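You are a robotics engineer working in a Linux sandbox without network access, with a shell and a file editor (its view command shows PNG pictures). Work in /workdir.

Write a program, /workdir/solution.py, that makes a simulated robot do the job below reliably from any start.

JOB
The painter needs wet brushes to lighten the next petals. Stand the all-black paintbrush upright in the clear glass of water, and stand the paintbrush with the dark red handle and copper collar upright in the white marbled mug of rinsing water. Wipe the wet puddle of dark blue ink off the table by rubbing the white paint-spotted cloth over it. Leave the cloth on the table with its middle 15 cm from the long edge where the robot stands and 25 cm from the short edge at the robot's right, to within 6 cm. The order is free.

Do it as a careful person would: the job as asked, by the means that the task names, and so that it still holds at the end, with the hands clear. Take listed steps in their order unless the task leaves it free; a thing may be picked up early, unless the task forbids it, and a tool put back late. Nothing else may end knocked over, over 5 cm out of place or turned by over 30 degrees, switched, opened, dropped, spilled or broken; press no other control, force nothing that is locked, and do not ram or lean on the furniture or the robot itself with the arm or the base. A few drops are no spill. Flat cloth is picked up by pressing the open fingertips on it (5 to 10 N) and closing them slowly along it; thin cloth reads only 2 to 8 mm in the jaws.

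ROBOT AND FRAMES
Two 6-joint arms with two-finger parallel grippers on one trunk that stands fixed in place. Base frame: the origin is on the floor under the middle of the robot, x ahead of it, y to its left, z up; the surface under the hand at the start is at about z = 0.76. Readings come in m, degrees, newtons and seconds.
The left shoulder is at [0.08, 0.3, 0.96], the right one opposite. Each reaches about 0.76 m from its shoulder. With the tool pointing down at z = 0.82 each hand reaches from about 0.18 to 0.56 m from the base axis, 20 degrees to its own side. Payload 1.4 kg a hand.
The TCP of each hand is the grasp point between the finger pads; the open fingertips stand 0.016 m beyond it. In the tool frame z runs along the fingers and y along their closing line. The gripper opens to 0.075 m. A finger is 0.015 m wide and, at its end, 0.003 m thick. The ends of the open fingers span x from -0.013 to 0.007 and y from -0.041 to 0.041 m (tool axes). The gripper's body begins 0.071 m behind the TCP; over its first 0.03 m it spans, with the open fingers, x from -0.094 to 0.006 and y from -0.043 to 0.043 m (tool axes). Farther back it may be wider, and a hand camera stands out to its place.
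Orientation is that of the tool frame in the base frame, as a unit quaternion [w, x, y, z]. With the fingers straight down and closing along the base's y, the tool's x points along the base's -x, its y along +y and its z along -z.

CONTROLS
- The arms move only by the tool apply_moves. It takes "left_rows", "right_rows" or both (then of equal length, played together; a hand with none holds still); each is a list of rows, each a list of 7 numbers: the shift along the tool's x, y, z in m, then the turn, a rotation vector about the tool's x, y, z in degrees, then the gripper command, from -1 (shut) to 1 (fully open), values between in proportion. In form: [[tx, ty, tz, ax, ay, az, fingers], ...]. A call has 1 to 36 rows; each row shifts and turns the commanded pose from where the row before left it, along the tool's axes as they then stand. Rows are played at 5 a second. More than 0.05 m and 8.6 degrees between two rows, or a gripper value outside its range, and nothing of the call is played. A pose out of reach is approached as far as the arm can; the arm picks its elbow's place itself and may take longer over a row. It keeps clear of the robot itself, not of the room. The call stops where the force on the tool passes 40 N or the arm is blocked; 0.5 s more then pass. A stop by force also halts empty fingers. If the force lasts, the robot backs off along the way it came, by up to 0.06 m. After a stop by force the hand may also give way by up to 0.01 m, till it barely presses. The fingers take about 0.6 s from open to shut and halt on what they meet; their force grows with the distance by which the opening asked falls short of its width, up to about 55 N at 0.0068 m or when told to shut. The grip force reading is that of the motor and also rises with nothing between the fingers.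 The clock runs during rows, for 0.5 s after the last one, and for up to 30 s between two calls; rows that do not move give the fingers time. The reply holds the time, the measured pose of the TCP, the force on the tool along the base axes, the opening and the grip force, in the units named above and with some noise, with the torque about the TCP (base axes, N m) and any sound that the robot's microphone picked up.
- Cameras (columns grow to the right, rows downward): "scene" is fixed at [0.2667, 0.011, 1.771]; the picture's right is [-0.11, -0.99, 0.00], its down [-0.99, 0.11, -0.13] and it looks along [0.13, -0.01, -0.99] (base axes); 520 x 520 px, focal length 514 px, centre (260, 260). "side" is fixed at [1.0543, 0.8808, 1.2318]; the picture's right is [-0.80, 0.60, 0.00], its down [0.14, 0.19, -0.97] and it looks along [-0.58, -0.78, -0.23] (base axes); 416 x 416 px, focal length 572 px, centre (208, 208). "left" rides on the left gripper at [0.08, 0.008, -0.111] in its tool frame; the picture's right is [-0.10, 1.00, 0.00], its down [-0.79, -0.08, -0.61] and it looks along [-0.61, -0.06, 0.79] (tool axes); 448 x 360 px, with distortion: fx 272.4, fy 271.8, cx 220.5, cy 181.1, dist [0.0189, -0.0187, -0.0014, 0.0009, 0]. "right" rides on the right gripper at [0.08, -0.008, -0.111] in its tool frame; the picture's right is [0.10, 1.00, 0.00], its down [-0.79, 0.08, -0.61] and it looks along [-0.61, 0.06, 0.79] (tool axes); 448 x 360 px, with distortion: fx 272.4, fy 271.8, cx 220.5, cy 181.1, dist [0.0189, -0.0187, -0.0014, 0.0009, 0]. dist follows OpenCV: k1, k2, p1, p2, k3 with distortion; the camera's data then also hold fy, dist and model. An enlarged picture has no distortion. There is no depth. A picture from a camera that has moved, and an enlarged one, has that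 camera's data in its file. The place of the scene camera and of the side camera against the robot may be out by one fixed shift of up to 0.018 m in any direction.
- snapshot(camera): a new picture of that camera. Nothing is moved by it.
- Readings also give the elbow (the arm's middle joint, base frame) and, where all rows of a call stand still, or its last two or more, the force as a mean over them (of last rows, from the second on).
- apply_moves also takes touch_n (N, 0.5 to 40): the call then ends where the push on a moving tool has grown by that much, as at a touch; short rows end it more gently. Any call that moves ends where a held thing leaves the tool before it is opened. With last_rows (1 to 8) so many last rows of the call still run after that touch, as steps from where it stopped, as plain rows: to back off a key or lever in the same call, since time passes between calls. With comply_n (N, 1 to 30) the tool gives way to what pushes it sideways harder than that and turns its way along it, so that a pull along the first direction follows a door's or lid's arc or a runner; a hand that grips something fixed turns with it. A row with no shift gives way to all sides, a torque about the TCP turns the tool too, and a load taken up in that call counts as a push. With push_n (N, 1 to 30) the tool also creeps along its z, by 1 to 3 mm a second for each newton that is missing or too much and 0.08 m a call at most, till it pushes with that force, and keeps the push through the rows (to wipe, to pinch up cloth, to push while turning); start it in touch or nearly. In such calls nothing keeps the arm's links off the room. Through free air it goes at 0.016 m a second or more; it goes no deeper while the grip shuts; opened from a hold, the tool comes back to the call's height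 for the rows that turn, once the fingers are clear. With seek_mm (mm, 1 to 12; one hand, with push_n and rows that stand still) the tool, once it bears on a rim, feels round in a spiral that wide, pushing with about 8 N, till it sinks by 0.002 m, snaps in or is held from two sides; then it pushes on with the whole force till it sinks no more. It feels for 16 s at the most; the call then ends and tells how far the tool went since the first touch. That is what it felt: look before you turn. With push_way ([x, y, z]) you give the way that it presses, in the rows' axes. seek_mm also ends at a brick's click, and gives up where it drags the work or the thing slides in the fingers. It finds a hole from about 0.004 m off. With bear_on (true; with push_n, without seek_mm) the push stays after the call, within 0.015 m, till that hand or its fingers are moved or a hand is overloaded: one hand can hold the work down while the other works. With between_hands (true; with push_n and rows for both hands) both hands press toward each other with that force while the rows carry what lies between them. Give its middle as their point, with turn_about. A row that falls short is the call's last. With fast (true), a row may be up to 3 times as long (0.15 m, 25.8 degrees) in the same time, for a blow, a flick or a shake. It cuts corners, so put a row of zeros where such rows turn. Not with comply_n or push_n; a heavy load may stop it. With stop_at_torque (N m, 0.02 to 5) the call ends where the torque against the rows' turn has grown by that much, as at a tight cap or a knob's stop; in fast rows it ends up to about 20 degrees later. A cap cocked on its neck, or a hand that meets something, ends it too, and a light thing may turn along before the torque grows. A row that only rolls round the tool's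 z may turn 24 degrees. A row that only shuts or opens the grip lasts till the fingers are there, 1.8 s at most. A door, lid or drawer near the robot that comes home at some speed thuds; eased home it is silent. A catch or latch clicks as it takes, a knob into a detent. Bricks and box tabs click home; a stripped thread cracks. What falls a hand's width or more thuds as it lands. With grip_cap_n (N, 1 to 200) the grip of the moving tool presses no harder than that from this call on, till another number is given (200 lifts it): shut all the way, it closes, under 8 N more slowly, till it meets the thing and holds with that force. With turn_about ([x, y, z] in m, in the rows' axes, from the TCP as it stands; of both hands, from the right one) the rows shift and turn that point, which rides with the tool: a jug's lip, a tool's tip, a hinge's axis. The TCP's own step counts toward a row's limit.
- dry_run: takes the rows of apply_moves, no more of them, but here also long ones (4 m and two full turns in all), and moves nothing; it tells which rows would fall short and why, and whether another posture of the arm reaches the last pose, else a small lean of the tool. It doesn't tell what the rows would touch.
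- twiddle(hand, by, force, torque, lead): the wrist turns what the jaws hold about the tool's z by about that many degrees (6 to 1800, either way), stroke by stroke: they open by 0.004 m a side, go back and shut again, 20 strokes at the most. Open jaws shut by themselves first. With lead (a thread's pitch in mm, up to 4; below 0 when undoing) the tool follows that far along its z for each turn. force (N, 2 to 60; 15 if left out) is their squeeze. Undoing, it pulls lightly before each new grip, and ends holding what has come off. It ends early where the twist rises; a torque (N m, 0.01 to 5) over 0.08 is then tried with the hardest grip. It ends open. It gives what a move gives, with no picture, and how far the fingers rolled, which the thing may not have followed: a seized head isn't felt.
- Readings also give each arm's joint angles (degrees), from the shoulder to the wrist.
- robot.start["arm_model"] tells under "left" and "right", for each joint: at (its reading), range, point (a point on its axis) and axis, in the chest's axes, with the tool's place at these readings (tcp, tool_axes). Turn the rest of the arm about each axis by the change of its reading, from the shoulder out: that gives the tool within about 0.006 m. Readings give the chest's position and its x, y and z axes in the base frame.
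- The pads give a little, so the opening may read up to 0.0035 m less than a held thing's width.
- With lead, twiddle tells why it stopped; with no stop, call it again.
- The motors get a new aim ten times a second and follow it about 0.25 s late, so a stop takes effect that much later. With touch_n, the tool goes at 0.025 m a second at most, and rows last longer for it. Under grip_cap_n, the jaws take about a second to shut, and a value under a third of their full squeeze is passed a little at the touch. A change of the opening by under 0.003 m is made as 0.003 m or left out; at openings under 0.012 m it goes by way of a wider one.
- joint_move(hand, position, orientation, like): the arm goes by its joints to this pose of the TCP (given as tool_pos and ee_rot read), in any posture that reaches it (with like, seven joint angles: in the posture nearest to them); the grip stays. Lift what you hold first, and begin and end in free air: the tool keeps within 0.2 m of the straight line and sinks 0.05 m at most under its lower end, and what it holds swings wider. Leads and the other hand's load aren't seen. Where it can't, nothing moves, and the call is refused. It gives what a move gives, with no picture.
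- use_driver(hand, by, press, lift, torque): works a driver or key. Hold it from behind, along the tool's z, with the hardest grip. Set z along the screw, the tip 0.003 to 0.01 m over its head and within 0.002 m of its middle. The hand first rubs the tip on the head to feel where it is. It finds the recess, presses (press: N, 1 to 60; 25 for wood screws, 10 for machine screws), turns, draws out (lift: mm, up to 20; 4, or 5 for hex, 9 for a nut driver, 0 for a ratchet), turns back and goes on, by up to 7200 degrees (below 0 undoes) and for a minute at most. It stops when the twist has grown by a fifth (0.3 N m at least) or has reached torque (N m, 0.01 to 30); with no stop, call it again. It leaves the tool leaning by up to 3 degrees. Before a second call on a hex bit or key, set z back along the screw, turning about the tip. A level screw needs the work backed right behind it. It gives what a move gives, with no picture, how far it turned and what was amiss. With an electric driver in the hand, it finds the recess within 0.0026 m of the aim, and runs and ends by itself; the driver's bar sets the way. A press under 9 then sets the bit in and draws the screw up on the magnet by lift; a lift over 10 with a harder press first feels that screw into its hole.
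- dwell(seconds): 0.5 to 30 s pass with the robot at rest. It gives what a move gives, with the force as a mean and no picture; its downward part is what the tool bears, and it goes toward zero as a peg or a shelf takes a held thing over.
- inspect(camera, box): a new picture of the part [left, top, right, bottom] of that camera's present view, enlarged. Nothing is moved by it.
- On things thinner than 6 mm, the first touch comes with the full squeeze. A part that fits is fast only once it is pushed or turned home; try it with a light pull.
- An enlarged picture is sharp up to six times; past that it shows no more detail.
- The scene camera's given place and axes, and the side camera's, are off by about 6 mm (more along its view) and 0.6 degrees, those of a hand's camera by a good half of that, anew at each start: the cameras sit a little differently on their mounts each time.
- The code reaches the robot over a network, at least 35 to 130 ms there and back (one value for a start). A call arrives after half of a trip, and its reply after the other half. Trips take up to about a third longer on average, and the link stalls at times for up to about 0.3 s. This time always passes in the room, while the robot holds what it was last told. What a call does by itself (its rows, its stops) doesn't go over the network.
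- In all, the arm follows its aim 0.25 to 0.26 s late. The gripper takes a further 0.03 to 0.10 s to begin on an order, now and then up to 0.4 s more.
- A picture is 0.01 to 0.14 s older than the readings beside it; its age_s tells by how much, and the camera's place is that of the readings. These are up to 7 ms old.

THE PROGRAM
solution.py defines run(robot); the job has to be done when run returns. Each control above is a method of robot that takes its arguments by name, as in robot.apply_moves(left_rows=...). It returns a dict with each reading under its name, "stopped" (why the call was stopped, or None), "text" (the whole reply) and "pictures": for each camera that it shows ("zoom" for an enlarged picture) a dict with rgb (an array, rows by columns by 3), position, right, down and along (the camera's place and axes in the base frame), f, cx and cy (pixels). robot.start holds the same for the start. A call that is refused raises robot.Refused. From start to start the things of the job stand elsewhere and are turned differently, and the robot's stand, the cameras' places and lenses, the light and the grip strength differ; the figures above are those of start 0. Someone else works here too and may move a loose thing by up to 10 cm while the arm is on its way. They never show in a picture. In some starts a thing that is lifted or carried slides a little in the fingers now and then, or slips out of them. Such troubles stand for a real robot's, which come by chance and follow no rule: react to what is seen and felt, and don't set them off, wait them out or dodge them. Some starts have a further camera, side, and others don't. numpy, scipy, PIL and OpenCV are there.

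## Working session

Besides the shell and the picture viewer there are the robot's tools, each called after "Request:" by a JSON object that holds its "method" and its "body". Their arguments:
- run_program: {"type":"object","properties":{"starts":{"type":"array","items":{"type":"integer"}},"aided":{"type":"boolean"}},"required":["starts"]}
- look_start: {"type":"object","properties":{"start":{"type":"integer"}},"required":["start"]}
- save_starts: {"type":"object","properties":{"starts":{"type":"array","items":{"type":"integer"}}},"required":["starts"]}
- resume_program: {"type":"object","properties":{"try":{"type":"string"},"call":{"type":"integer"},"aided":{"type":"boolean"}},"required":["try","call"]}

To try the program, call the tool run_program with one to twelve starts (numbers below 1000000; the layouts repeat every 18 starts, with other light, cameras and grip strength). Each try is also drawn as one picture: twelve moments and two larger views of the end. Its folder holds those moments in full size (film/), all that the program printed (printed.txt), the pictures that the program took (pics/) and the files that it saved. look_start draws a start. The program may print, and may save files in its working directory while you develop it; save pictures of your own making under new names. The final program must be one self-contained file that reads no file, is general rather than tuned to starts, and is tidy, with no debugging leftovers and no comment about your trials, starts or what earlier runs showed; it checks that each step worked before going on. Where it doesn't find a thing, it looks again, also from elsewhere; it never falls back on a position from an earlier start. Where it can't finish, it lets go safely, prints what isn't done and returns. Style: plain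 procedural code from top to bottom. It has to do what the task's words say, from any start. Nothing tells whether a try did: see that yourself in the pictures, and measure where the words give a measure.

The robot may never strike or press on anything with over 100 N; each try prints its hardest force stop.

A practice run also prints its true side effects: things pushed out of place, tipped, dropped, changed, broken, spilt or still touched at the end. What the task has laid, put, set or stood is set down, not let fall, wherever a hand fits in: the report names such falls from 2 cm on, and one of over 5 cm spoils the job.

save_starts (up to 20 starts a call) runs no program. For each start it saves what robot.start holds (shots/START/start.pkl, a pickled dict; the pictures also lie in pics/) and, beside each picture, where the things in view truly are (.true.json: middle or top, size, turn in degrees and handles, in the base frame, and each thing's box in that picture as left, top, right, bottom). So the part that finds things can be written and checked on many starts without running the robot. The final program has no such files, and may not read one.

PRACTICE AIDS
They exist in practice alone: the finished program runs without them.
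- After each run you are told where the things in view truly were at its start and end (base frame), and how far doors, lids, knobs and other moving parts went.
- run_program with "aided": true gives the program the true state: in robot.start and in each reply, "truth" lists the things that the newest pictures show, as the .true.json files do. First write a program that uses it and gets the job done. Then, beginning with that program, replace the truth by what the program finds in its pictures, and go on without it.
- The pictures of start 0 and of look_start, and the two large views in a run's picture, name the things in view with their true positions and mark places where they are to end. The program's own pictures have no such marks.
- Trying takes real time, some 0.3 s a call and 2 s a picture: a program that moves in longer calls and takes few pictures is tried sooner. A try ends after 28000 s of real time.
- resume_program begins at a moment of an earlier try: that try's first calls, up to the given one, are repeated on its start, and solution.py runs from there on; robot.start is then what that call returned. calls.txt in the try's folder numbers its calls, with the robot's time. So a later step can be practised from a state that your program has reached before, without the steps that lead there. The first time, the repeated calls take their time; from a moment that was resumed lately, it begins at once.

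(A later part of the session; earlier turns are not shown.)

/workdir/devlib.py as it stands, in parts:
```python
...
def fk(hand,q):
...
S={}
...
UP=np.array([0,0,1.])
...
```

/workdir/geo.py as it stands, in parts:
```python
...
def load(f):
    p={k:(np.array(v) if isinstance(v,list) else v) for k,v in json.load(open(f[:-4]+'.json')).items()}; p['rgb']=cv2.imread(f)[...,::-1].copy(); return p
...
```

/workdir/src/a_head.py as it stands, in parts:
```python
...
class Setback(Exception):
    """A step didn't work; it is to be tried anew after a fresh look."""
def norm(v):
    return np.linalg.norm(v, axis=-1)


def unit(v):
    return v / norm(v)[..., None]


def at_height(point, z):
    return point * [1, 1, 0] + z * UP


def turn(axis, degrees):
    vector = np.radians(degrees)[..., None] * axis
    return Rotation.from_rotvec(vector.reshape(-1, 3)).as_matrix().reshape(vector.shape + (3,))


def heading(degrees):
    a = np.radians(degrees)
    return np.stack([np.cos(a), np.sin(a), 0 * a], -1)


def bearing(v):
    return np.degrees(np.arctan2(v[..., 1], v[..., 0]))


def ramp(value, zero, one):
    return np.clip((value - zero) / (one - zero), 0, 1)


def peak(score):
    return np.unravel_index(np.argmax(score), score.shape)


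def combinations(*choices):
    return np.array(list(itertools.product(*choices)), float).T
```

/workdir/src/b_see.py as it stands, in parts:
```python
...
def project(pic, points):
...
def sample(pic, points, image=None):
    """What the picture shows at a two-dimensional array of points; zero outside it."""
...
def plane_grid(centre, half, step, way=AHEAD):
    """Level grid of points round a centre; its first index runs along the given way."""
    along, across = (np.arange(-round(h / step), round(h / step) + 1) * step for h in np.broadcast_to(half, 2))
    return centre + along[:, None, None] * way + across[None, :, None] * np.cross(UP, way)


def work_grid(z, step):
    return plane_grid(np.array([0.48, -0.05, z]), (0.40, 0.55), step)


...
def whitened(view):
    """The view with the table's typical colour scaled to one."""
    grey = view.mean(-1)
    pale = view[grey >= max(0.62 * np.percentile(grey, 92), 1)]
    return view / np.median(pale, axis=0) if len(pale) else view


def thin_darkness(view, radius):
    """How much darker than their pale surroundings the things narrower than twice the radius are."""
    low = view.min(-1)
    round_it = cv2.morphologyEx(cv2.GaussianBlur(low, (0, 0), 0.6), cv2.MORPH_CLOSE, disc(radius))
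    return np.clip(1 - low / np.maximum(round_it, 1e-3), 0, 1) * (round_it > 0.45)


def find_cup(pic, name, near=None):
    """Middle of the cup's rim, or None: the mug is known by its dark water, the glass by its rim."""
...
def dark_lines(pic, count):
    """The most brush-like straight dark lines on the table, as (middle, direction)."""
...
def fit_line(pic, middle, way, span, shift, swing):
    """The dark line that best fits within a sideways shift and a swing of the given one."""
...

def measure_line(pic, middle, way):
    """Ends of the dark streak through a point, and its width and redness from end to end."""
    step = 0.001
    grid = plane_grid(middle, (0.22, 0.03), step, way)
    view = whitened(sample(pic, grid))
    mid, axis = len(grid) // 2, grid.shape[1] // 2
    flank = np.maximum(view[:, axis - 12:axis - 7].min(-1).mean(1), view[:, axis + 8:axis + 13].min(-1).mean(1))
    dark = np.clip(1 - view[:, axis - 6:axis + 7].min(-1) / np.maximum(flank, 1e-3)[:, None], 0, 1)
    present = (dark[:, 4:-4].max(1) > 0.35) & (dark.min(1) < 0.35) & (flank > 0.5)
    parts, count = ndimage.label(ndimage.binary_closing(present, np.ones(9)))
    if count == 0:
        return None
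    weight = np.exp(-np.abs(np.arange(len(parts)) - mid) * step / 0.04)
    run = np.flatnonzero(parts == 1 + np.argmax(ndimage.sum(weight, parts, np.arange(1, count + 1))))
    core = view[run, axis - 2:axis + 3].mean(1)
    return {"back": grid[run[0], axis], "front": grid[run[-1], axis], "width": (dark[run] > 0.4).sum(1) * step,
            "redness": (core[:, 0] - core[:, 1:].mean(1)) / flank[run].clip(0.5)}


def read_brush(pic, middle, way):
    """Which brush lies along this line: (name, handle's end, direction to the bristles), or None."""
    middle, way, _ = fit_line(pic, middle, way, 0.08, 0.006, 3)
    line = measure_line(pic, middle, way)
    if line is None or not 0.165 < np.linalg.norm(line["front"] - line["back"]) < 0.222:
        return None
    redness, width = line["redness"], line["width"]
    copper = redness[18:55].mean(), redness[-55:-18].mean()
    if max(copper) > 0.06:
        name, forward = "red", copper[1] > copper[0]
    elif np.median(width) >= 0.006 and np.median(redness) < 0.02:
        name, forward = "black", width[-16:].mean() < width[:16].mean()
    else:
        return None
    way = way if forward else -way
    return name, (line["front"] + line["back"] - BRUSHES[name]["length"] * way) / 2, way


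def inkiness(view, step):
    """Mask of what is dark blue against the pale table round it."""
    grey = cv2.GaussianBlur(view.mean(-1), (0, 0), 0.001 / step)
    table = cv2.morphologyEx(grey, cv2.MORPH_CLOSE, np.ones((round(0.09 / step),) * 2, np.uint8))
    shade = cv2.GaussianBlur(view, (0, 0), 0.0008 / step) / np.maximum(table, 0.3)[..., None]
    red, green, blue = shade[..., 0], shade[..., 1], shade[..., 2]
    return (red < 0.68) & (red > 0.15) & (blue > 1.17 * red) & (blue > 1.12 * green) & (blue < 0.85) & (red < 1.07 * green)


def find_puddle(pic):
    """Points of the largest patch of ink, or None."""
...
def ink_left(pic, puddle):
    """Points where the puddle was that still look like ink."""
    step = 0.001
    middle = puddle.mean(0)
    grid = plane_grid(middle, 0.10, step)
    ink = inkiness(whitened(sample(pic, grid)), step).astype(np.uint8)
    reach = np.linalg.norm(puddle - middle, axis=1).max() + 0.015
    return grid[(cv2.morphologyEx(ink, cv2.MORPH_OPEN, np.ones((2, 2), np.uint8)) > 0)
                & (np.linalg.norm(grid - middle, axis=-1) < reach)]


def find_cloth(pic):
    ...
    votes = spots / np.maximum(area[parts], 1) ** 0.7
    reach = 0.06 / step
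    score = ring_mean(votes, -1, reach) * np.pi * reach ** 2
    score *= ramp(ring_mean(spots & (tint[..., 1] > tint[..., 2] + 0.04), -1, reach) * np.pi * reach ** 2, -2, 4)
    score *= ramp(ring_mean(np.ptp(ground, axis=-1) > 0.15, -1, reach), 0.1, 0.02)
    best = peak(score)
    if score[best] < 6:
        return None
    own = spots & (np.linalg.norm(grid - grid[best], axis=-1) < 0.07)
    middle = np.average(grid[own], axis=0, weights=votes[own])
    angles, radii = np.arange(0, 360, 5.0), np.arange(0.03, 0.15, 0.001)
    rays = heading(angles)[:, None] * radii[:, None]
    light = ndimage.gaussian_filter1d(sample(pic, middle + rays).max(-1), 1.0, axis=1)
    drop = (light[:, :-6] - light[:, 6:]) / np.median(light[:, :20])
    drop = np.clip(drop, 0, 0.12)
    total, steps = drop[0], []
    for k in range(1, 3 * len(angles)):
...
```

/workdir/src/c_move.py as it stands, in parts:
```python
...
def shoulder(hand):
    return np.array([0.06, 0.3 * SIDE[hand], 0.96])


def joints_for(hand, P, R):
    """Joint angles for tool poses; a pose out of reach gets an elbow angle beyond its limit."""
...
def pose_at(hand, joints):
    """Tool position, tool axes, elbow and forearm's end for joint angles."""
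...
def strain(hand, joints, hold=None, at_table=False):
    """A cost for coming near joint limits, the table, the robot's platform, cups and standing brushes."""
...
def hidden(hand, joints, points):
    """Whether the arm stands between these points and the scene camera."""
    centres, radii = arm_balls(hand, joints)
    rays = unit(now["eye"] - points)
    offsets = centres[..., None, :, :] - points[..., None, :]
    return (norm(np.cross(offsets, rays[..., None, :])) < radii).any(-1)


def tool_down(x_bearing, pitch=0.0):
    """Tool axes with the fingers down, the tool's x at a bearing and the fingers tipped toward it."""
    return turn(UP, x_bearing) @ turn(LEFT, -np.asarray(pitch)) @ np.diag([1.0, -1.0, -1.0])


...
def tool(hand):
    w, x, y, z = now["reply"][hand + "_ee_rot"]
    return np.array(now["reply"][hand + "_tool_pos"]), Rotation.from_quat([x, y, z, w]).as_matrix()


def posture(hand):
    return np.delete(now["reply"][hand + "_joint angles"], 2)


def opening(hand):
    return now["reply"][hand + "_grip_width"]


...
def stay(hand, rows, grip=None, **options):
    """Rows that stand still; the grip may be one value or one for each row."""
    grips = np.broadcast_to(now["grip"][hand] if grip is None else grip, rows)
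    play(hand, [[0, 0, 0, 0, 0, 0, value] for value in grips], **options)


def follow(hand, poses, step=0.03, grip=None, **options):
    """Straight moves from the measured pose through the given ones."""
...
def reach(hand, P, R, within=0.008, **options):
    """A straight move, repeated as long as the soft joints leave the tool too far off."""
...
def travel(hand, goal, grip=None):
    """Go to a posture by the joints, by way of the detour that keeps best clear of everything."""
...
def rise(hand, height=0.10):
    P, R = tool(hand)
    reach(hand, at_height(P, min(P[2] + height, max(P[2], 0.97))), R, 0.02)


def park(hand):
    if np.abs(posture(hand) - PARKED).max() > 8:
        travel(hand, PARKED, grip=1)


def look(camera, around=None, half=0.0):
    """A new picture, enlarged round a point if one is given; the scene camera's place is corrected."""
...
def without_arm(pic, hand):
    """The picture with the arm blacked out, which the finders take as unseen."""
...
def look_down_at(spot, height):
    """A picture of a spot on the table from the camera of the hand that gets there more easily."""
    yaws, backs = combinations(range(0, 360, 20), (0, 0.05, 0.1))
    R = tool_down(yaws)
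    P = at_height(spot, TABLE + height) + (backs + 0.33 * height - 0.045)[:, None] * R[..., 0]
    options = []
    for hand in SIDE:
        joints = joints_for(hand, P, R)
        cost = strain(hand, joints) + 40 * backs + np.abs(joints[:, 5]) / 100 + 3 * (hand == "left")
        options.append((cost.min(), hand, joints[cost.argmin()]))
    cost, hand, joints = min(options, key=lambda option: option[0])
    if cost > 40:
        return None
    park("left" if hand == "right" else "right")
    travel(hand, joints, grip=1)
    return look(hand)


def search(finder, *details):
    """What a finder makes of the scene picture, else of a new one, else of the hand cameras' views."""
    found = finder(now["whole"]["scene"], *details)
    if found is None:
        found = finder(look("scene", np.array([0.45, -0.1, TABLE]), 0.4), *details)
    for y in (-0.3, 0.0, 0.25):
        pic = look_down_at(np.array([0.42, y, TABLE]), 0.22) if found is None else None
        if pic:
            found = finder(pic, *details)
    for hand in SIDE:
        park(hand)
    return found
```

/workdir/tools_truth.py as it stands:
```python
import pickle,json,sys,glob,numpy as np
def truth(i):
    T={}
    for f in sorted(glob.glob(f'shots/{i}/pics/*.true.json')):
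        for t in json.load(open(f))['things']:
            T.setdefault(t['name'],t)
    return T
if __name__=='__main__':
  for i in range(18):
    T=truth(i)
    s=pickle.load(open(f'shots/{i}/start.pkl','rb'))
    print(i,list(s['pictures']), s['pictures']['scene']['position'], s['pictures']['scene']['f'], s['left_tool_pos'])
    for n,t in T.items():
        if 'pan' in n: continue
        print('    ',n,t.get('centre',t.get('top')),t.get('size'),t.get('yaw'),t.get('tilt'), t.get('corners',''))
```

```bash
cd /workdir && python3 - <<'E'
s=open('/workdir/src/c_move.py').read()
s=s.replace("(backs + 0.33 * height - 0.045)","(backs + 0.3 * height - 0.03)").replace("for y in (-0.3, 0.0, 0.25):","for y in (-0.4, -0.1, 0.2):")
open('/workdir/src/c_move.py','w').write(s)
s=open('/workdir/src/b_see.py').read()
a=s.index('def measure_line'); b=s.index('def inkiness')
s=s[:a]+'''def measure_line(pic, middle, way):
    """Ends of the dark streak through a point, and its looks for each millimetre from end to end."""
    step = 0.001
    grid = plane_grid(middle, (0.22, 0.03), step, way)
    view = whitened(sample(pic, grid))
    mid, axis = len(grid) // 2, grid.shape[1] // 2
    sides = view[:, axis - 13:axis - 8].min(-1).mean(1), view[:, axis + 9:axis + 14].min(-1).mean(1)
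    flank = np.maximum(*sides).clip(1e-3)
    dark = np.clip(1 - view[:, axis - 7:axis + 8].min(-1) / flank[:, None], 0, 1)
    present = (dark[:, 5:-5].max(1) > 0.35) & (dark.min(1) < 0.35) & (flank > 0.5)
    parts, count = ndimage.label(ndimage.binary_closing(present, np.ones(9)))
    if count == 0:
        return None
    weight = np.exp(-np.abs(np.arange(len(parts)) - mid) * step / 0.04)
    run = np.flatnonzero(parts == 1 + np.argmax(ndimage.sum(weight, parts, np.arange(1, count + 1))))
    core = view[run, axis - 2:axis + 3].mean(1)
    return {"back": grid[run[0], axis], "front": grid[run[-1], axis],
            "width": (dark[run] > 0.5).sum(1) * step, "darkness": dark[run].max(1),
            "free": np.minimum(*sides)[run] / flank[run] > 0.8,
            "redness": (core[:, 0] - core[:, 1:].mean(1)) / flank[run].clip(0.5)}


def read_brush(pic, middle, way):
    """Which brush lies along this line: (name, handle's end, direction to the bristles), or None."""
    middle, way, _ = fit_line(pic, middle, way, 0.08, 0.006, 3)
    line = measure_line(pic, middle, way)
    if line is None or not 0.16 < norm(line["front"] - line["back"]) < 0.225:
        return None
    redness, width = line["redness"], line["width"]
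    copper = redness[18:55].mean(), redness[-55:-18].mean()
    ends = width[:18].mean(), width[-18:].mean()
    DEBUG("line", middle, norm(line["front"] - line["back"]), line["free"].mean(), np.median(line["darkness"]), copper, np.median(width), ends, np.median(redness))
    if line["free"].mean() < 0.6 or np.median(line["darkness"]) < 0.6:
        return None
    if max(copper) > 0.06:
        name, forward = "red", copper[1] > copper[0]
    elif np.median(width) >= 0.005 and np.median(redness) < 0.02 and min(ends) < 0.7 * max(ends):
        name, forward = "black", ends[1] < ends[0]
    else:
        return None
    way = way if forward else -way
    return name, (line["front"] + line["back"] - BRUSHES[name]["length"] * way) / 2, way


def find_handle(pic, end, way, within):
    """The handle's end and direction in a hand camera's picture, if they are about as expected."""
    middle, way, fit = fit_line(pic, end + 0.055 * way, way, 0.04, within, 9)
    line = measure_line(pic, middle, way)
    DEBUG("handle", fit, line and (line["back"] - end, bearing(way), np.median(line["redness"]), np.median(line["width"])))
    if fit < 0.45 or line is None or abs((line["back"] - end) @ way) > within + 0.005:
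        return None
    return line["back"], way


def streaks(pic, near):
    """Two images: of the thin dark things at the distance of a point, and of all dark things."""
    view = whitened(pic["rgb"].astype(np.float32))
    scale = pic["f"] / norm(near - pic["position"])
    thin = ramp(thin_darkness(view, 0.007 * scale), 0.15, 0.45)
    return cv2.GaussianBlur(thin, (0, 0), 0.0008 * scale), ramp(view.min(-1), 0.55, 0.42)


def along_view(pic, points, plane_point, normal=UP):
    """Where the camera's rays through the points meet a plane."""
    rays = points - pic["position"]
    return pic["position"] + rays * ((plane_point - pic["position"]) @ normal / (rays @ normal))[..., None]


def find_held_brush(pic, grip, tip):
    """Where a brush that should run from grip to tip is seen to be gripped and to end, or None."""
    toward = unit(pic["position"] - tip)
    start = along_view(pic, grip, tip, toward)
    way, length = unit(tip - start), norm(tip - start)
    shifts, swings = combinations(np.arange(-0.026, 0.027, 0.002), np.arange(-42, 43, 1.5))
    starts = start + shifts[:, None] * np.cross(toward, way)
    steps = np.arange(0, length + 0.06, 0.001)
    lines = starts[:, None] + steps[:, None] * (turn(toward, swings) @ way)[:, None]
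    thin, dark = (sample(pic, lines, image) for image in streaks(pic, tip))
    either = np.maximum(thin, dark)
    shaft = ndimage.uniform_filter1d(thin, 31, axis=1, origin=15, mode="constant")
    beyond = ndimage.uniform_filter1d(either, 11, axis=1, origin=-5)
    joined = np.cumsum(either, 1) / np.arange(1, len(steps) + 1)
    score = (shaft + joined) / 2 - beyond - 4 * norm(lines - tip)
    score[:, -12:] = 0
    best = peak(score)
    DEBUG("held", score[best], shaft[best], joined[best], beyond[best], length, shifts[best[0]], swings[best[0]], steps[best[1]] - length)
    if score[best] < 0.35:
        return None
    seen_tip = lines[best]
    seen_grip = seen_tip - length * unit(seen_tip - starts[best[0]])
    return along_view(pic, seen_grip, grip), along_view(pic, seen_tip, tip)


def find_standing_brush(pic, name, rim):
    """Points along the part of the brush that sticks out of its cup, or None."""
    cup = CUPS[BRUSHES[name]["cup"]]
    places, skews, leans = combinations(range(0, 360, 3), range(-24, 25, 6), cup["rest"] + np.array([-14, -7, 0, 5]))
    lean = np.radians(leans)[:, None]
    axes = heading(places + skews) * np.sin(lean) + UP * np.cos(lean)
    out = BRUSHES[name]["firm"] - (cup["rim"] - cup["floor"]) / np.cos(lean)
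    feet = rim + (cup["mouth"] - 0.004) * heading(places)
    lines = feet[:, None] + np.linspace(0.1, 0.9, 40)[:, None] * (out * axes)[:, None]
    thin, dark = (sample(pic, lines, image) for image in streaks(pic, rim))
    telling = np.maximum(thin, 1 - dark)
    flat = along_view(pic, lines, rim)
    telling *= np.abs(norm(flat - rim) - cup["mouth"] - 0.001) > 0.004
    seen = norm(flat[:, -1] - flat[:, 0]) * (thin * telling).mean(1)
    score = (thin * telling).sum(1) / telling.sum(1).clip(1) * ramp(seen, 0.005, 0.03)
    best = score.argmax()
    DEBUG("standing", name, score[best], seen[best], places[best], skews[best], leans[best])
    return feet[best] + np.linspace(0.25, 1, 4)[:, None] * out[best] * axes[best] if score[best] > 0.65 else None


def free_room(pic):
    """For each point of the work grid, its distance from whatever doesn't look like bare table."""
    step = 0.004
    view = whitened(sample(pic, work_grid(TABLE, step / 2)))
    bare = (view.min(-1) > 0.55) & (thin_darkness(view, 0.016 / step) < 0.2)
    return ndimage.distance_transform_edt(np.pad(ndimage.minimum_filter(bare, 2)[::2, ::2], 1))[1:-1, 1:-1] * step


def room_at(points):
    step = 0.004
    cells = (points - work_grid(TABLE, step)[0, 0]) / step
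    return ndimage.map_coordinates(now["room"], [cells[..., 0], cells[..., 1]], order=1)


'''+s[b:]
s=s.replace("plane_grid(np.array([0.48, -0.05, z]), (0.40, 0.55), step)","plane_grid(np.array([0.48, -0.06, z]), (0.40, 0.52), step)")
s=s.replace("np.linalg.norm(puddle - middle, axis=1)","norm(puddle - middle)").replace("np.linalg.norm(grid - middle, axis=-1)","norm(grid - middle)").replace("np.linalg.norm(grid - grid[best], axis=-1)","norm(grid - grid[best])")
open('/workdir/src/b_see.py','w').write(s)
E
cat > src/d_job.py <<'E'


# ---------------------------------------------------------------- the table as a whole

def find_lying_brush(pic, name):
    """The handle's end and direction of the brush, if it lies on the table."""
    lines = []
    for middle, way in dark_lines(pic, 6):
        stretch = middle + np.linspace(-0.08, 0.08, 9)[:, None] * way
        if all(norm(stretch - at_height(rim, LYING)).min() > 0.025 for rim in now["cups"].values()):
            guess = read_brush(pic, middle, way)
            lines.append((0 if guess and guess[0] == name else 1, middle, way))
    for _, middle, way in sorted(lines, key=lambda line: line[0]):
        brush = read_brush(look(pic["camera"], middle, 0.16), middle, way)
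        if brush and brush[0] == name:
            return brush[1:]
    return None


def find_brush_in_cup(pic, name):
    cup = BRUSHES[name]["cup"]
    if cup not in now["cups"]:
        return None
    close = look(pic["camera"], now["cups"][cup], 0.15)
    rim = find_cup(close, cup, now["cups"][cup])
    return None if rim is None else find_standing_brush(close, name, rim)


def survey():
    """With both arms out of the way, see where the cups stand and where the table is bare."""
    for hand in SIDE:
        park(hand)
    pic = look("scene")
    for hand in SIDE:
        pic = without_arm(pic, hand)
    now["whole"]["scene"], now["eye"], now["room"] = pic, pic["position"], free_room(pic)
    for name in CUPS:
        rim = search(find_cup, name)
        if rim is not None:
            if name in now["cups"]:
                for brush in now["standing"]:
                    now["standing"][brush] += (rim - now["cups"][name]) * (BRUSHES[brush]["cup"] == name)
            now["cups"][name] = rim


def find_fixed_places():
    """Find the puddle, line the scene camera up with the hand by it, and find the cloth's place."""
    puddle = search(find_puddle)
    if puddle is not None:
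        pic = look_down_at(puddle.mean(0), 0.07)
        near = pic and find_puddle(pic)
        if near is not None and norm(near.mean(0) - puddle.mean(0)) < 0.05:
            shift = near.mean(0) - puddle.mean(0)
            DEBUG("shift", shift, len(puddle), len(near))
            now["scene_shift"] = now["scene_shift"] + shift
            puddle = puddle + shift
        now["puddle"] = puddle
        survey()
    inside = np.array([0.42, -0.2, TABLE])
    front, right = search(find_edge, inside, -AHEAD), search(find_edge, inside, -LEFT)
    DEBUG("edges", front, right)
    if front and right:
        normals = np.array([front[1][:2], right[1][:2]])
        distances = [front[0] @ front[1] - CLOTH_FROM_FRONT, right[0] @ right[1] - CLOTH_FROM_RIGHT]
        now["cloth_place"] = np.append(np.linalg.solve(normals, distances), TABLE)
        DEBUG("place", now["cloth_place"])


# ---------------------------------------------------------------- brushes

def plan_grasp(hand, ends, ways, backward=False):
    """Cheapest grasp for each lying brush, as (cost, tool axes).

    The bristles point along the tool's x, as standing the brush up needs, or backward along it.
    """
    skews, pitches = combinations(range(-18, 19, 3), (12, -12, -30) if backward else (12, 24))
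    R = tool_down(bearing(ways)[:, None] + skews + 180 * backward, pitches)
    P = (ends + GRIP_FROM_END * ways)[:, None] - R @ FINGERTIP
    cost = (skews / 5) ** 2 + np.abs(pitches - 12) / 3
    cost = cost + strain(hand, joints_for(hand, P, R), at_table=True)
    cost += strain(hand, joints_for(hand, P - 0.09 * R[..., 2], R))
    return cost.min(1), R[np.arange(len(R)), cost.argmin(1)]


def hold_of(name, R, way, from_end):
    """How the brush lies in the tool frame once the jaws have lined it up."""
    level = unit(at_height(R[:, 0], 0))
    inside = R.T @ level * np.sign(level @ way)
    return {"name": name, "end": FINGERTIP - from_end * inside, "way": inside}


def plan_standing(hand, hold):
    """Cheapest way to stand the held brush up: (cost, tool axes, bristles' place for a last look)."""
    brush = BRUSHES[hold["name"]]
    cup, rim = CUPS[brush["cup"]], now["cups"][brush["cup"]]
    swings, sides = combinations(range(-75, 76, 15), (-110, -90, -65, -35, 0, 35, 65, 90, 110))
    facing = bearing(rim - shoulder(hand)) + swings
    upright = np.array([np.cross(hold["way"], [0, -1, 0]), [0, 1, 0], -hold["way"]]) * [[-1], [1], [1]]
    R = turn(heading(facing + sides + 90), RELEASE_LEAN) @ turn(UP, facing) @ upright
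    axis, foot = -R @ hold["way"], R @ (hold["end"] + brush["firm"] * hold["way"])
    deep = at_height(rim, cup["floor"]) - 0.045 * at_height(axis, 0) - foot
    joints = joints_for(hand, deep, R)
    cost = strain(hand, joints) + strain(hand, joints_for(hand, deep - 0.07 * R[..., 2], R))
    cost += 2 * strain(hand, joints_for(hand, rim + 0.04 * UP - foot, R))
    cost += 6 * hidden(hand, joints, rim + cup["mouth"] * heading(np.arange(0, 360, 30.0))).mean(-1)
    cost += np.abs(swings) / 40 + np.abs(np.abs(sides) - 90) / 60

    rest = np.radians(cup["rest"])
    for stray in (-40, 0, 40):
        resting = heading(facing + sides + stray) * np.sin(rest) + UP * np.cos(rest)
        top = at_height(rim + 0.12 * at_height(resting, 0) / np.sin(rest), TABLE)
        cost += ramp(norm(np.cross(resting, unit(now["eye"] - rim))), 0.5, 0.2)
        for other in [middle for middle in now["cups"].values() if middle is not rim] + now["keep_free"]:
            cost += 3 * ramp(norm(top - at_height(other, TABLE)), 0.2, 0.05)

    bearings, distances = combinations(range(0, 360, 30), (0.085, 0.12, 0.16))
    spots = rim + 0.035 * UP + distances[:, None] * heading(bearings)
    joints = joints_for(hand, spots - foot[:, None], R[:, None])
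    shaft = spots[:, None] + np.array([-0.02, 0.02, 0.06])[:, None] * axis[:, None, None]
    slant = norm(np.cross(axis[:, None], unit(now["eye"] - spots)))
    behind = room_at(along_view(now["whole"]["scene"], shaft, TABLE * UP)).min(-1)
    view = 10 * hidden(hand, joints, shaft).mean(-1) + 15 * ramp(slant, 0.5, 0.15) + 12 * ramp(behind, 0.035, 0)
    view += 6 * hidden(hand, joints, rim + cup["mouth"] * heading(np.arange(0, 360, 60.0))).mean(-1)
    view += strain(hand, joints, hold) + 15 * distances
    pose, spot = peak(-(cost[:, None] + view))
    DEBUG("standing plan", hand, cost[pose], view[pose, spot], swings[pose], sides[pose], bearings[spot], distances[spot], slant[pose, spot], behind[pose, spot])
    return cost[pose] + view[pose, spot], R[pose], spots[spot]


def pick_brush(hand, name, end, way, R):
    """Come down on the handle, guided by the hand camera, and lift the brush."""
    def above(height):
        return end + GRIP_FROM_END * way - R @ FINGERTIP - height * R[:, 2]

    travel(hand, joints_for(hand, above(0.09), R), grip=1)
    for within in (0.028, 0.012):
        handle = find_handle(look(hand), end, way, within)
        if handle is None:
            raise Setback(f"the {name} brush isn't where it was seen")
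        end, way = handle
        reach(hand, above(0.025), R, 0.006, grip=0)
    stay(hand, 14, push_n=3)
    stay(hand, 8, grip=-1, grip_cap_n=6)
    stay(hand, 3, grip_cap_n=30)
    if not 0.002 < opening(hand) < 0.013:
        raise Setback(f"the jaws didn't close on the {name} brush")
    P, closed = tool(hand)
    now["hold"][hand] = hold_of(name, R, way, (P + closed @ FINGERTIP - end) @ way)
    DEBUG("hold", now["hold"][hand], opening(hand))
    reach(hand, P - 0.12 * R[:, 2], R, 0.025)
    check_hold(hand)


def check_hold(hand):
    if opening(hand) < 0.002:
        raise Setback("the brush slipped out of the fingers")


def lay_brush_down(hand):
    """Lay the held brush on bare table, so that it is easy to take up for standing."""
    hold = now["hold"][hand]
    xs, ys, yaws = combinations(np.arange(0.24, 0.43, 0.03), np.arange(-0.24, 0.25, 0.04), range(-180, 180, 20))
    ends, ways = np.stack([xs, ys, LYING + 0 * xs], -1), heading(yaws)
    room = room_at(ends[:, None] + np.linspace(0, 0.2, 9)[:, None] * ways[:, None]).min(-1)
    pitch = np.degrees(np.arctan(hold["way"][2] / hold["way"][0]))
    R = tool_down(yaws + 180 * (hold["way"][0] < 0), pitch)
    P = ends - R @ hold["end"]
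    cost = strain(hand, joints_for(hand, P, R), hold, at_table=True) + 60 * ramp(room, 0.04, 0)
    cost += 10 * norm(P - tool(hand)[0])
    for other in now["keep_free"]:
        cost += 20 * ramp(norm(ends + 0.1 * ways - other), 0.15, 0.08)
    best = np.argsort(cost)[:300]
    best = best[np.argmin(cost[best] + np.minimum(plan_grasp("right", ends[best], ways[best])[0], 40))]
    DEBUG("lay", ends[best], yaws[best], cost[best])
    P, R = P[best], R[best]
    travel(hand, joints_for(hand, P - 0.07 * R[:, 2], R))
    reach(hand, P - 0.02 * R[:, 2], R)
    stay(hand, 12, push_n=2)
    stay(hand, 3, grip=0)
    del now["hold"][hand]
    reach(hand, P - 0.09 * R[:, 2], R, 0.025)


def put_in_cup(hand):
    """Measure the held brush beside the cup, lower it to the cup's floor and let it lean."""
    hold = now["hold"][hand]
    name = hold["name"]
    brush = BRUSHES[name]
    cup = CUPS[brush["cup"]]
    _, R, spot = plan_standing(hand, hold)
    rim = now["cups"][brush["cup"]]
    foot, tip = (hold["end"] + brush[part] * hold["way"] for part in ("firm", "length"))
    travel(hand, joints_for(hand, spot - R @ foot, R))
    check_hold(hand)

    def cup_in(pic):
        found = find_cup(without_arm(pic, hand), brush["cup"], rim)
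        DEBUG("cup", None if found is None else found - rim)
        if found is None:
            raise Setback(f"the {brush['cup']} isn't where it was seen")
        return found

    pic = look("scene", (spot + rim) / 2, 0.19)
    rim = cup_in(pic)
    P, axes = tool(hand)
    expected = P + axes @ FINGERTIP, P + axes @ tip
    seen = find_held_brush(pic, *expected)
    if seen is None:
        raise Setback(f"the {name} brush isn't seen in the hand")
    grip_off, tip_off = seen[0] - expected[0], seen[1] - expected[1]
    DEBUG("offsets", grip_off, tip_off)

    hover = rim + 0.035 * UP - R @ tip - tip_off
    follow(hand, [(at_height(P, hover[2]), R)])
    reach(hand, hover, R, 0.005, step=0.02)
    if norm(cup_in(look("scene", rim, 0.1)) - rim) > 0.01:
        raise Setback(f"the {brush['cup']} was moved")
    check_hold(hand)
    deep = at_height(rim, cup["floor"] + 0.012) + 0.045 * at_height(R @ hold["way"], 0) - R @ foot
    deep -= 0.65 * tip_off + 0.35 * grip_off
    reach(hand, deep, R, 0.007, step=0.012)
    if norm(cup_in(look("scene", rim, 0.1)) - rim) > 0.02:
        raise Setback(f"the {brush['cup']} was moved")
    stay(hand, 7, push_n=2, push_way=[float(value) for value in R.T @ -UP])
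    DEBUG("sunk", tool(hand)[0] - deep)
    for grip in (-0.55, -0.3, 0, 0.4, 0.8):
        stay(hand, 1, grip=grip)
    del now["hold"][hand]
    now["released"].add(name)
    resting = unit(at_height(-R @ hold["way"], 0)) * np.tan(np.radians(cup["rest"])) + UP
    now["standing"][name] = rim + cup["mouth"] * unit(at_height(resting, 0)) + np.outer([0.02, 0.04, 0.06], resting)
    P = tool(hand)[0]
    follow(hand, [(P - 0.07 * R[:, 2], R), (P - 0.1 * R[:, 2] + 0.1 * UP, R)], step=0.02)


def stand_brush(name):
    """Bring the brush into its cup, or first to a better place if no hand can do that from where it lies."""
    if BRUSHES[name]["cup"] not in now["cups"]:
        raise Setback(f"the {BRUSHES[name]['cup']} isn't found")
    brush = search(find_lying_brush, name)
    if brush is None:
        raise Setback(f"the {name} brush isn't found")
    end, way = brush
    options = []
    for hand, backward in itertools.product(SIDE, (False, True)):
        (cost,), (R,) = plan_grasp(hand, end[None], way[None], backward)
        options.append((cost + 45, hand, R, lay_brush_down))
        if cost < 45 and not backward:
            cost += plan_standing(hand, hold_of(name, R, way, GRIP_FROM_END))[0]
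            options.append((cost + 3 * (hand == "left"), hand, R, put_in_cup))
    cost, hand, R, put = min(options, key=lambda option: option[0])
    DEBUG("options", end, bearing(way), [(round(o[0], 1), o[1], o[3].__name__[:3]) for o in options])
    if cost > 90:
        raise Setback(f"the {name} brush lies out of reach")
    pick_brush(hand, name, end, way, R)
    put(hand)


def brush_stands(name):
    """Whether the released brush is seen in its cup, and not on the table."""
    if name not in now["released"]:
        return False
    pic = now["whole"]["scene"]
    now["standing"].pop(name, None)
    if find_lying_brush(pic, name) is not None:
        now["released"].discard(name)
        return False
    points = search(find_brush_in_cup, name)
    if points is not None:
        now["standing"][name] = points
    return points is not None


# ---------------------------------------------------------------- cloth

def rubbing_strokes(ink, start):
    """Back-and-forth strokes over the ink that come from the start's side and end there."""
    middle = ink.mean(0)
    way = unit(at_height(middle - start, 0))
    across = np.cross(UP, way)
    length, width = np.abs((ink - middle) @ way).max() + 0.02, np.abs((ink - middle) @ across).max() * 0.6
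    return [middle + along * length * way + lane * width * across for lane in (0, 1, -1, 0) for along in (-1, 1, -1)]


def use_cloth(ink=None):
    """Pinch the cloth at its middle, rub it over the ink if there is any, and leave it at its place."""
    cloth = search(find_cloth)
    if cloth is None:
        raise Setback("the cloth isn't found")
    place = cloth if now["cloth_place"] is None else now["cloth_place"]
    strokes = [] if ink is None else rubbing_strokes(ink, cloth)
    z = TABLE + 0.018
    corners = at_height(np.array([cloth, *strokes, place]), z)
    path = np.linspace(corners[:-1], corners[1:], 5).reshape(-1, 1, 3)
    yaws = np.arange(0, 360, 15.0)
    options = []
    for hand in SIDE:
        joints = joints_for(hand, path, tool_down(yaws))
        cost = strain(hand, joints, at_table=True).max(0) + np.abs(np.sin(np.radians(yaws))) + 3 * (hand == "left")
        options.append((cost.min(), hand, tool_down(yaws[cost.argmin()])))
    cost, hand, R = min(options, key=lambda option: option[0])
    DEBUG("cloth", cloth, hand, cost, bearing(R[:, 0]))
    if cost > 60:
        raise Setback("the cloth can't be used from where it lies")

    travel(hand, joints_for(hand, corners[0] + 0.11 * UP, R), grip=1)
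    reach(hand, corners[0] + 0.025 * UP, R)
    stay(hand, 12, push_n=6)
    stay(hand, 14, grip=np.linspace(0.85, -1.15, 14).clip(-1), push_n=6, grip_cap_n=200)
    DEBUG("pinch", opening(hand))
    if opening(hand) < 0.0015:
        raise Setback("the jaws didn't get the cloth")
    reach(hand, at_height(tool(hand)[0], z + 0.015), R, 0.01)
    if strokes:
        reach(hand, corners[1] + 0.012 * UP, R, 0.012, step=0.015)
        stay(hand, 6, push_n=4)
        height = tool(hand)[0][2]
        follow(hand, [(at_height(point, height), R) for point in strokes[1:]], step=0.01, push_n=4)
        reach(hand, at_height(tool(hand)[0], z + 0.015), R, 0.015)
    reach(hand, corners[-1] + 0.01 * UP, R, 0.01, step=0.015)
    if opening(hand) < 0.0015:
        raise Setback("the cloth slipped out of the fingers")
    follow(hand, [(corners[-1] + 0.003 * UP, R)])
    stay(hand, 5, grip=np.linspace(-0.6, 1, 5))
    rise(hand)


def remaining_ink():
    return ink_left(look("scene", now["puddle"].mean(0), 0.11), now["puddle"])


def cloth_lies_right():
    cloth = search(find_cloth)
    DEBUG("cloth check", None if cloth is None else cloth - now["cloth_place"])
    return cloth is not None and norm(at_height(cloth, TABLE) - now["cloth_place"]) < 0.03


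# ---------------------------------------------------------------- the job

def recover():
    """After a setback: get clear, lay down a brush that is still held, and open the hands."""
    now["reply"] = now["robot"].dwell(seconds=0.5)
    for hand in SIDE:
        if np.abs(posture(hand) - PARKED).max() > 8:
            if hand not in now["hold"] or opening(hand) < 0.002:
                now["hold"].pop(hand, None)
                stay(hand, 3, grip=max(now["grip"][hand], 0.3))
            rise(hand, 0.12)
            if hand in now["hold"]:
                lay_brush_down(hand)
            park(hand)


def undone(job):
    """Look whether a part of the job is still to be done."""
    if job in BRUSHES:
        return not brush_stands(job)
    if job == "ink":
        return now["puddle"] is None or len(remaining_ink()) > 0
    return now["cloth_place"] is None or not cloth_lies_right()


def do(job):
    if job in BRUSHES:
        stand_brush(job)
    elif now["puddle" if job == "ink" else "cloth_place"] is None:
        find_fixed_places()
    else:
        use_cloth(now["puddle"] if job == "ink" else None)


def run(robot):
    now.update(robot=robot, reply=robot.start, grip={"right": 1, "left": 1}, hold={}, whole={}, cups={}, standing={},
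               released=set(), keep_free=[], scene_shift=np.zeros(3), puddle=None, cloth_place=None)
    wanted = {"red": "the red brush isn't standing in the mug", "ink": "the ink isn't wiped off",
              "cloth": "the cloth isn't at its place", "black": "the black brush isn't standing in the glass"}
    tries = dict.fromkeys(wanted, 0)
    done = set()
    for attempt in range(30):
        try:
            recover()
            survey()
            if attempt == 0:
                find_fixed_places()
                now["keep_free"] = [now["puddle"].mean(0), now["cloth_place"]]
            job = None
            for part in wanted:
                if part not in done and tries[part] < 6:
                    if undone(part):
                        job = part
                        break
                    done.add(part)
            if job is None:
                break
            tries[job] += 1
            DEBUG("JOB", job)
            do(job)
        except (Setback, robot.Refused) as trouble:
            print(trouble)
    for part in wanted:
        if part not in done:
            print("Not done:", wanted[part])
E
cat > src/z_dev.py <<'E'


_run = run
_log = []
def _fmt(v):
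    if isinstance(v, (float, np.floating)): return f"{v:.4g}" if abs(v) < 0.1 else f"{v:.3g}"
    if isinstance(v, np.ndarray): return "[" + " ".join(_fmt(x) for x in v) + "]"
    if isinstance(v, (list, tuple)): return "(" + " ".join(_fmt(x) for x in v) + ")"
    if isinstance(v, dict): return "{" + " ".join(f"{k}:{_fmt(x)}" for k, x in v.items()) + "}"
    return str(v)
def DEBUG(*a):
    _log.append(f"{now.get('n', 0)}/{now['reply']['clock'] if 'reply' in now else 0}: " + " ".join(_fmt(x) for x in a))
class _Spy:
    def __init__(self, robot):
        self.r, self.start, self.Refused = robot, robot.start, robot.Refused
    def __getattr__(self, name):
        def call(**kw):
            out = getattr(self.r, name)(**kw)
            now['n'] = now.get('n', 0) + 1
            if name == 'apply_moves':
                h = 'left' if 'left_rows' in kw else 'right'
                DEBUG('  .', h[0], len(kw[h + '_rows']), [k for k in kw if 'rows' not in k], np.array(out[h + '_tool_pos']), out[h + '_ft_force'], out[h + '_grip_width'], np.round(out[h + '_joint angles']).astype(int), out['stopped'] or '')
            for t in out.get('truth') or []:
                if any(w in t['name'] for w in ('round brush', 'mug', 'glass', 'cloth')): DEBUG('  T', t['name'][:9], t['centre'], t.get('yaw'), t.get('tilt'))
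            return out
        return call
def run(robot):
    import time, traceback, builtins
    globals()['print'] = lambda *a: (DEBUG('PRINT', *a), builtins.print(*a))
    try:
        _run(_Spy(robot))
    except Exception:
        DEBUG(traceback.format_exc()); raise
    finally:
        open('log.txt', 'w').write("\n".join(_log) + "\n")
E
cat > build.py <<'E'
import sys,re
s=''.join(open(f'src/{n}.py').read() for n in('a_head','b_see','c_move','d_job'))
if 'final' in sys.argv: s=''.join(l for l in s.splitlines(True) if not l.strip().startswith('DEBUG('))
else:
    s+=open('src/z_dev.py').read()
    for f in sys.argv[1:]: s+=open(f).read()
open('solution.py','w').write(s); print(len(s.splitlines()),'lines')
E
python3 build.py
cat > test_plan.py <<'E'
import pickle,os,sys,time
from solution import *
import solution as S
from tools_truth import truth
np.set_printoptions(precision=3,suppress=True,linewidth=200)
import devlib
q=np.random.default_rng(0).uniform([-60,0,30,-60,20,-110],[60,70,140,60,160,110],(20,6))
for h in SIDE:
    P,R=pose_at(h,q)[:2]; P2,R2=devlib.fk(h,q); print(abs(P-P2).max(),abs(R-R2).max(),np.median(abs(joints_for(h,P,R)-q).max(1)))
print(pose_at('right',PARKED))
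for i in range(18):
    p=pickle.load(open(f'shots/{i}/start.pkl','rb'))['pictures']['scene']; T=truth(i)
    mug=np.array(T['marbled mug']['centre']); mug-=0.016*heading(T['marbled mug']['yaw']); cl=np.array(T['blotting cloth']['centre'])
    now.update(cups={'mug':at_height(mug,.855),'glass':at_height(np.array(T['water glass']['centre']),.852)},standing={},eye=p['position'],room=free_room(p),whole={'scene':p},keep_free=[cl+[0,.187,0],cl],hold={})
    for name,tn in(('red','dark red round brush'),('black','black round brush')):
        end=np.array(T[tn]['centre'])-[T[tn]['size'][2]/2,0,0]; out=[]
        for hand in SIDE:
            t=time.time()
            (c,),(R,)=plan_grasp(hand,end[None],AHEAD[None]); out.append(f'{hand} {c:.1f} sk{bearing(R[:,0]):.0f} p{np.degrees(np.arcsin(R[2,0])):.0f}')
            if c<45: S._log.clear(); plan_standing(hand,hold_of(name,R,AHEAD,0.05)); out.append(S._log[0][19:])
        print(i,name,end[:2],' | '.join(out))
E
python3 test_plan.py
```

```text
1108 lines
2.220446049250313e-16 6.661338147750939e-16 2.842170943040401e-14
2.220446049250313e-16 6.661338147750939e-16 2.842170943040401e-14
(array([ 0.2137, -0.5662,  0.9924]), array([[-0.4951,  0.866 ,  0.0696],
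       [ 0.8576,  0.5   , -0.1205],
       [-0.1392,  0.    , -0.9903]]), array([ 0.0929, -0.357 ,  1.22  ]), array([ 0.2188, -0.575 ,  1.2365]))
0 red [0.2825 0.    ] right 5.8 sk-12 p12 | right 7.06 2.4 -30 90 120 0.16 0.502 0.04114 | left 5.8 sk12 p12 | left 6.1 2.4 0 90 120 0.16 0.547 0.03938
0 black [0.232 0.07 ] right 3.0 sk-3 p12 | right 0.75 1.28 30 -90 0 0.085 0.69 0.04112 | left 7.9 sk9 p12 | left 5.19 1.89 15 -90 210 0.085 0.498 0.03345
1 red [0.2825 0.    ] right 5.8 sk-12 p12 | right 6.47 1.8 15 -65 300 0.12 0.79 0.04488 | left 5.8 sk12 p12 | left 5.72 3.18 -45 90 270 0.12 0.755 0.03712
1 black [0.232 0.07 ] right 3.0 sk-3 p12 | right 0.778 1.28 30 -90 30 0.085 0.751 0.05383 | left 7.9 sk9 p12 | left 2.1 1.28 -15 90 60 0.085 0.733 0.06527
2 red [0.3325 0.05  ] right 7.2 sk-12 p12 | right 8.7 1.8 30 -65 240 0.12 0.511 0.07053 | left 17.3 sk18 p24 | left 5.96 3.11 -15 110 330 0.12 0.469 0.06667
2 black [0.282 0.12 ] right 1.4 sk-6 p12 | right 0.02768 1.28 0 -90 60 0.085 0.618 0.04046 | left 17.9 sk18 p24 | left 6.23 4.43 0 -110 180 0.12 0.439 0.05598
3 red [0.2825 0.    ] right 5.8 sk-12 p12 | right 6.85 2.4 -30 90 150 0.16 0.608 0.06069 | left 5.8 sk12 p12 | left 5.97 2.4 -15 90 150 0.16 0.668 0.04914
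3 black [0.232 0.07 ] right 3.0 sk-3 p12 | right 1.95 2.14 30 -110 0 0.12 0.685 0.03402 | left 7.9 sk9 p12 | left 8.02 1.8 -15 110 150 0.12 0.569 0.05125
4 red [0.2825 0.1   ] right 1.4 sk-6 p12 | right 8.16 2.14 0 90 150 0.12 0.531 0.03402 | left 15.2 sk15 p24 | left 4.38 1.8 -30 90 150 0.12 0.592 0.03673
4 black [0.232 0.17 ] right 2.3 sk0 p12 | right 1.62 1.28 45 -90 90 0.085 0.569 0.06331 | left 27.6 sk18 p12 | left 4.37 1.28 0 65 60 0.085 0.634 0.04763
5 red [0.2325 0.    ] right 4.2 sk-6 p12 | right 7.63 1.8 15 -35 330 0.12 0.665 0.05715 | left 4.2 sk6 p12 | left 6.47 1.8 -15 90 330 0.12 0.616 0.04968
5 black [0.182 0.07 ] right 34.1 sk0 p12 | right 0.75 1.28 30 -90 30 0.085 0.679 0.0533 | left 35.5 sk3 p12 | left 5.85 1.28 30 -90 180 0.085 0.53 0.04151
6 red [0.2325 0.05  ] right 2.9 sk-3 p12 | right 8.45 1.8 0 -90 330 0.12 0.502 0.0466 | left 6.3 sk9 p12 | left 8.97 1.8 -30 -90 210 0.12 0.519 0.04858
6 black [0.182 0.12 ] right 34.1 sk0 p12 | right 0 1.28 0 -90 150 0.085 0.575 0.03642 | left 37.6 sk6 p12 | left 1.05 1.28 15 -90 150 0.085 0.588 0.04155
7 red [0.2825 0.1   ] right 1.4 sk-6 p12 | right 12 1.8 30 -65 270 0.12 0.521 0.07214 | left 15.2 sk15 p24 | left 7.45 1.8 -15 90 0 0.12 0.522 0.04755
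7 black [0.232 0.17 ] right 2.3 sk0 p12 | right 0.708 1.28 15 -110 60 0.085 0.587 0.0592 | left 27.6 sk18 p12 | left 17 7.94 15 65 90 0.085 0.528 0.04866
8 red [0.2825 0.05  ] right 3.2 sk-9 p12 | right 6.79 1.8 -15 90 210 0.12 0.531 0.03805 | left 9.7 sk15 p12 | left 5.1 1.8 0 90 330 0.12 0.684 0.03775
8 black [0.232 0.12 ] right 2.3 sk0 p12 | right 2.79 1.28 30 -90 0 0.085 0.569 0.03613 | left 13.2 sk15 p12 | left 6.58 1.28 0 90 150 0.085 0.555 0.03517
9 red [0.2825 0.05  ] right 3.2 sk-9 p12 | right 7.1 1.8 0 -65 240 0.12 0.667 0.06292 | left 9.7 sk15 p12 | left 5.85 1.8 -30 90 300 0.12 0.739 0.05305
9 black [0.232 0.12 ] right 2.3 sk0 p12 | right 1.33 1.28 30 -90 30 0.085 0.699 0.0462 | left 13.2 sk15 p12 | left 2.68 1.28 -30 65 90 0.085 0.667 0.05118
10 red [0.3325 0.05  ] right 7.2 sk-12 p12 | right 7.17 2.71 -15 90 150 0.12 0.479 0.04839 | left 17.3 sk18 p24 | left 5.42 1.8 0 110 150 0.12 0.512 0.04931
10 black [0.282 0.12 ] right 1.4 sk-6 p12 | right 2.58 1.28 45 -90 60 0.085 0.525 0.05933 | left 17.9 sk18 p24 | left 8.06 2.99 15 90 60 0.085 0.46 0.0353
11 red [0.3325 0.05  ] right 7.2 sk-12 p12 | right 11.3 2.4 0 -65 210 0.16 0.501 0.04581 | left 17.3 sk18 p24 | left 5.34 3.5 0 65 180 0.16 0.513 0.0318
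11 black [0.282 0.12 ] right 1.4 sk-6 p12 | right 0.75 1.28 30 -90 210 0.085 0.614 0.04247 | left 17.9 sk18 p24 | left 10.2 3.76 15 110 60 0.085 0.506 0.02777
12 red [0.2825 0.05  ] right 3.2 sk-9 p12 | right 7.13 1.8 30 -65 300 0.12 0.527 0.07804 | left 9.7 sk15 p12 | left 6.85 1.83 -30 90 330 0.12 0.499 0.07038
12 black [0.232 0.12 ] right 2.3 sk0 p12 | right 0.375 1.28 15 -90 300 0.085 0.704 0.05093 | left 13.2 sk15 p12 | left 4.78 1.28 0 -65 150 0.085 0.555 0.03888
13 red [0.2825 0.    ] right 5.8 sk-12 p12 | right 9.25 1.8 30 -35 270 0.12 0.507 0.05889 | left 5.8 sk12 p12 | left 12.1 1.93 0 -90 240 0.12 0.497 0.08289
13 black [0.232 0.07 ] right 3.0 sk-3 p12 | right 0 1.28 0 -90 300 0.085 0.729 0.05534 | left 7.9 sk9 p12 | left 9.28 20.4 45 90 60 0.085 0.38 0.037
14 red [0.2825 0.05  ] right 3.2 sk-9 p12 | right 6.85 2.4 -30 90 150 0.16 0.526 0.03964 | left 9.7 sk15 p12 | left 5.65 2.4 0 90 150 0.16 0.552 0.04014
14 black [0.232 0.12 ] right 2.3 sk0 p12 | right 1.25 1.28 30 -90 210 0.085 0.595 0.0483 | left 13.2 sk15 p12 | left 7.28 1.28 30 90 120 0.085 0.505 0.03573
15 red [0.2325 0.    ] right 4.2 sk-6 p12 | right 5.83 1.8 0 -65 240 0.12 0.64 0.0512 | left 4.2 sk6 p12 | left 6.22 1.8 -45 90 300 0.12 0.696 0.05127
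15 black [0.182 0.07 ] right 34.1 sk0 p12 | right 0.792 1.28 15 -65 90 0.085 0.721 0.03704 | left 35.5 sk3 p12 | left 2.53 1.28 0 90 60 0.085 0.646 0.04566
16 red [0.2825 0.05  ] right 3.2 sk-9 p12 | right 7.22 1.8 -45 90 150 0.12 0.505 0.04328 | left 9.7 sk15 p12 | left 6.1 1.8 0 90 150 0.12 0.527 0.04331
16 black [0.232 0.12 ] right 2.3 sk0 p12 | right 1.12 1.28 45 -90 60 0.085 0.619 0.04391 | left 13.2 sk15 p12 | left 4.74 1.28 0 65 60 0.085 0.599 0.04051
17 red [0.3325 0.05  ] right 7.2 sk-12 p12 | right 6.35 2.4 -30 90 150 0.16 0.619 0.04031 | left 17.3 sk18 p24 | left 4.5 2.4 15 90 150 0.16 0.617 0.03644
17 black [0.282 0.12 ] right 1.4 sk-6 p12 | right 5.67 4.37 30 -90 0 0.12 0.44 0.06821 | left 17.9 sk18 p24 | left 9.17 1.77 0 90 0 0.085 0.489 0.04257
```

```bash
cd /workdir && cat > tmp/plat.py <<'E'
import pickle,os,sys
sys.path.insert(0,'.')
from solution import *
from tools_truth import truth
rows=[]
for i in sorted(int(d) for d in os.listdir('shots')):
    p=pickle.load(open(f'shots/{i}/start.pkl','rb'))['pictures']['scene']; T={**truth(i%18),**truth(i)}
    g=find_cup(p,'glass')
    if g is None: print(i,'no glass'); continue
    off=at_height(g-T['water glass']['centre'],0); p['position']=p['position']-off
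    xs=np.arange(0.05,0.24,0.001)
    P=np.stack(np.broadcast_arrays(xs[:,None],np.array([-.2,-.19,-.18,.18,.19,.2]),0.86),-1)
    v=sample(p,P).max(-1)
    e=[xs[np.argmax(v[:,k]>np.median(v[:30,k])*1.5+10)] for k in range(6)]
    if v[:30].min()>0 and np.ptp(e)<0.015: rows.append([(np.median(e)-p['position'][0])/(p['position'][2]-0.86),np.median(e)])
rows=np.array(rows); rows=rows[rows[:,0].argsort()]; print(np.round(rows.T,3))
print(np.polyfit(rows[:,0],rows[:,1],1))
E
python3 tmp/plat.py
python3 - <<'E'
import pickle,sys,cv2,numpy as np
sys.path.insert(0,'/workdir')
from solution import *
tiles=[]
for i in (5,6,15,23,24,33):
    p=pickle.load(open(f'/workdir/shots/{i}/start.pkl','rb'))['pictures']['side']
    im=cv2.resize((255*(p['rgb'][...,::-1]/255)**0.55).astype(np.uint8),None,fx=1.5,fy=1.5)
    for z,c in((0.87,(0,0,255)),(0.80,(0,255,0))):
        for y in np.arange(-0.4,0.41,0.05):
            u=project(p,np.array([0.16,y,z]))*1.5; cv2.circle(im,(int(u[0]),int(u[1])),2,c,-1)
    tiles.append(im)
cv2.imwrite('/workdir/tmp/m.png',np.vstack([np.hstack(tiles[:3]),np.hstack(tiles[3:])]))
E
```

```text
[[-0.472 -0.457 -0.451 -0.231 -0.217 -0.216 -0.216 -0.205 -0.202 -0.195
  -0.186 -0.184 -0.176 -0.17  -0.168 -0.158 -0.15  -0.147 -0.141 -0.139
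  -0.138 -0.135 -0.133 -0.129 -0.128 -0.125 -0.123 -0.123 -0.116 -0.115
  -0.107 -0.102 -0.099 -0.09  -0.089 -0.085 -0.084 -0.084 -0.067 -0.051
  -0.05  -0.049 -0.021 -0.019 -0.016 -0.011 -0.008 -0.005 -0.004  0.009
   0.026  0.042  0.077  0.081  0.118]
 [ 0.191  0.183  0.19   0.174  0.175  0.173  0.171  0.178  0.173  0.172
   0.17   0.169  0.171  0.171  0.173  0.169  0.176  0.173  0.169  0.172
   0.163  0.171  0.166  0.173  0.169  0.161  0.158  0.162  0.167  0.171
   0.159  0.169  0.156  0.163  0.158  0.168  0.16   0.158  0.163  0.167
   0.159  0.163  0.164  0.163  0.158  0.166  0.159  0.157  0.158  0.158
   0.162  0.16   0.162  0.165  0.161]]
[-0.05499397  0.16040409]
```

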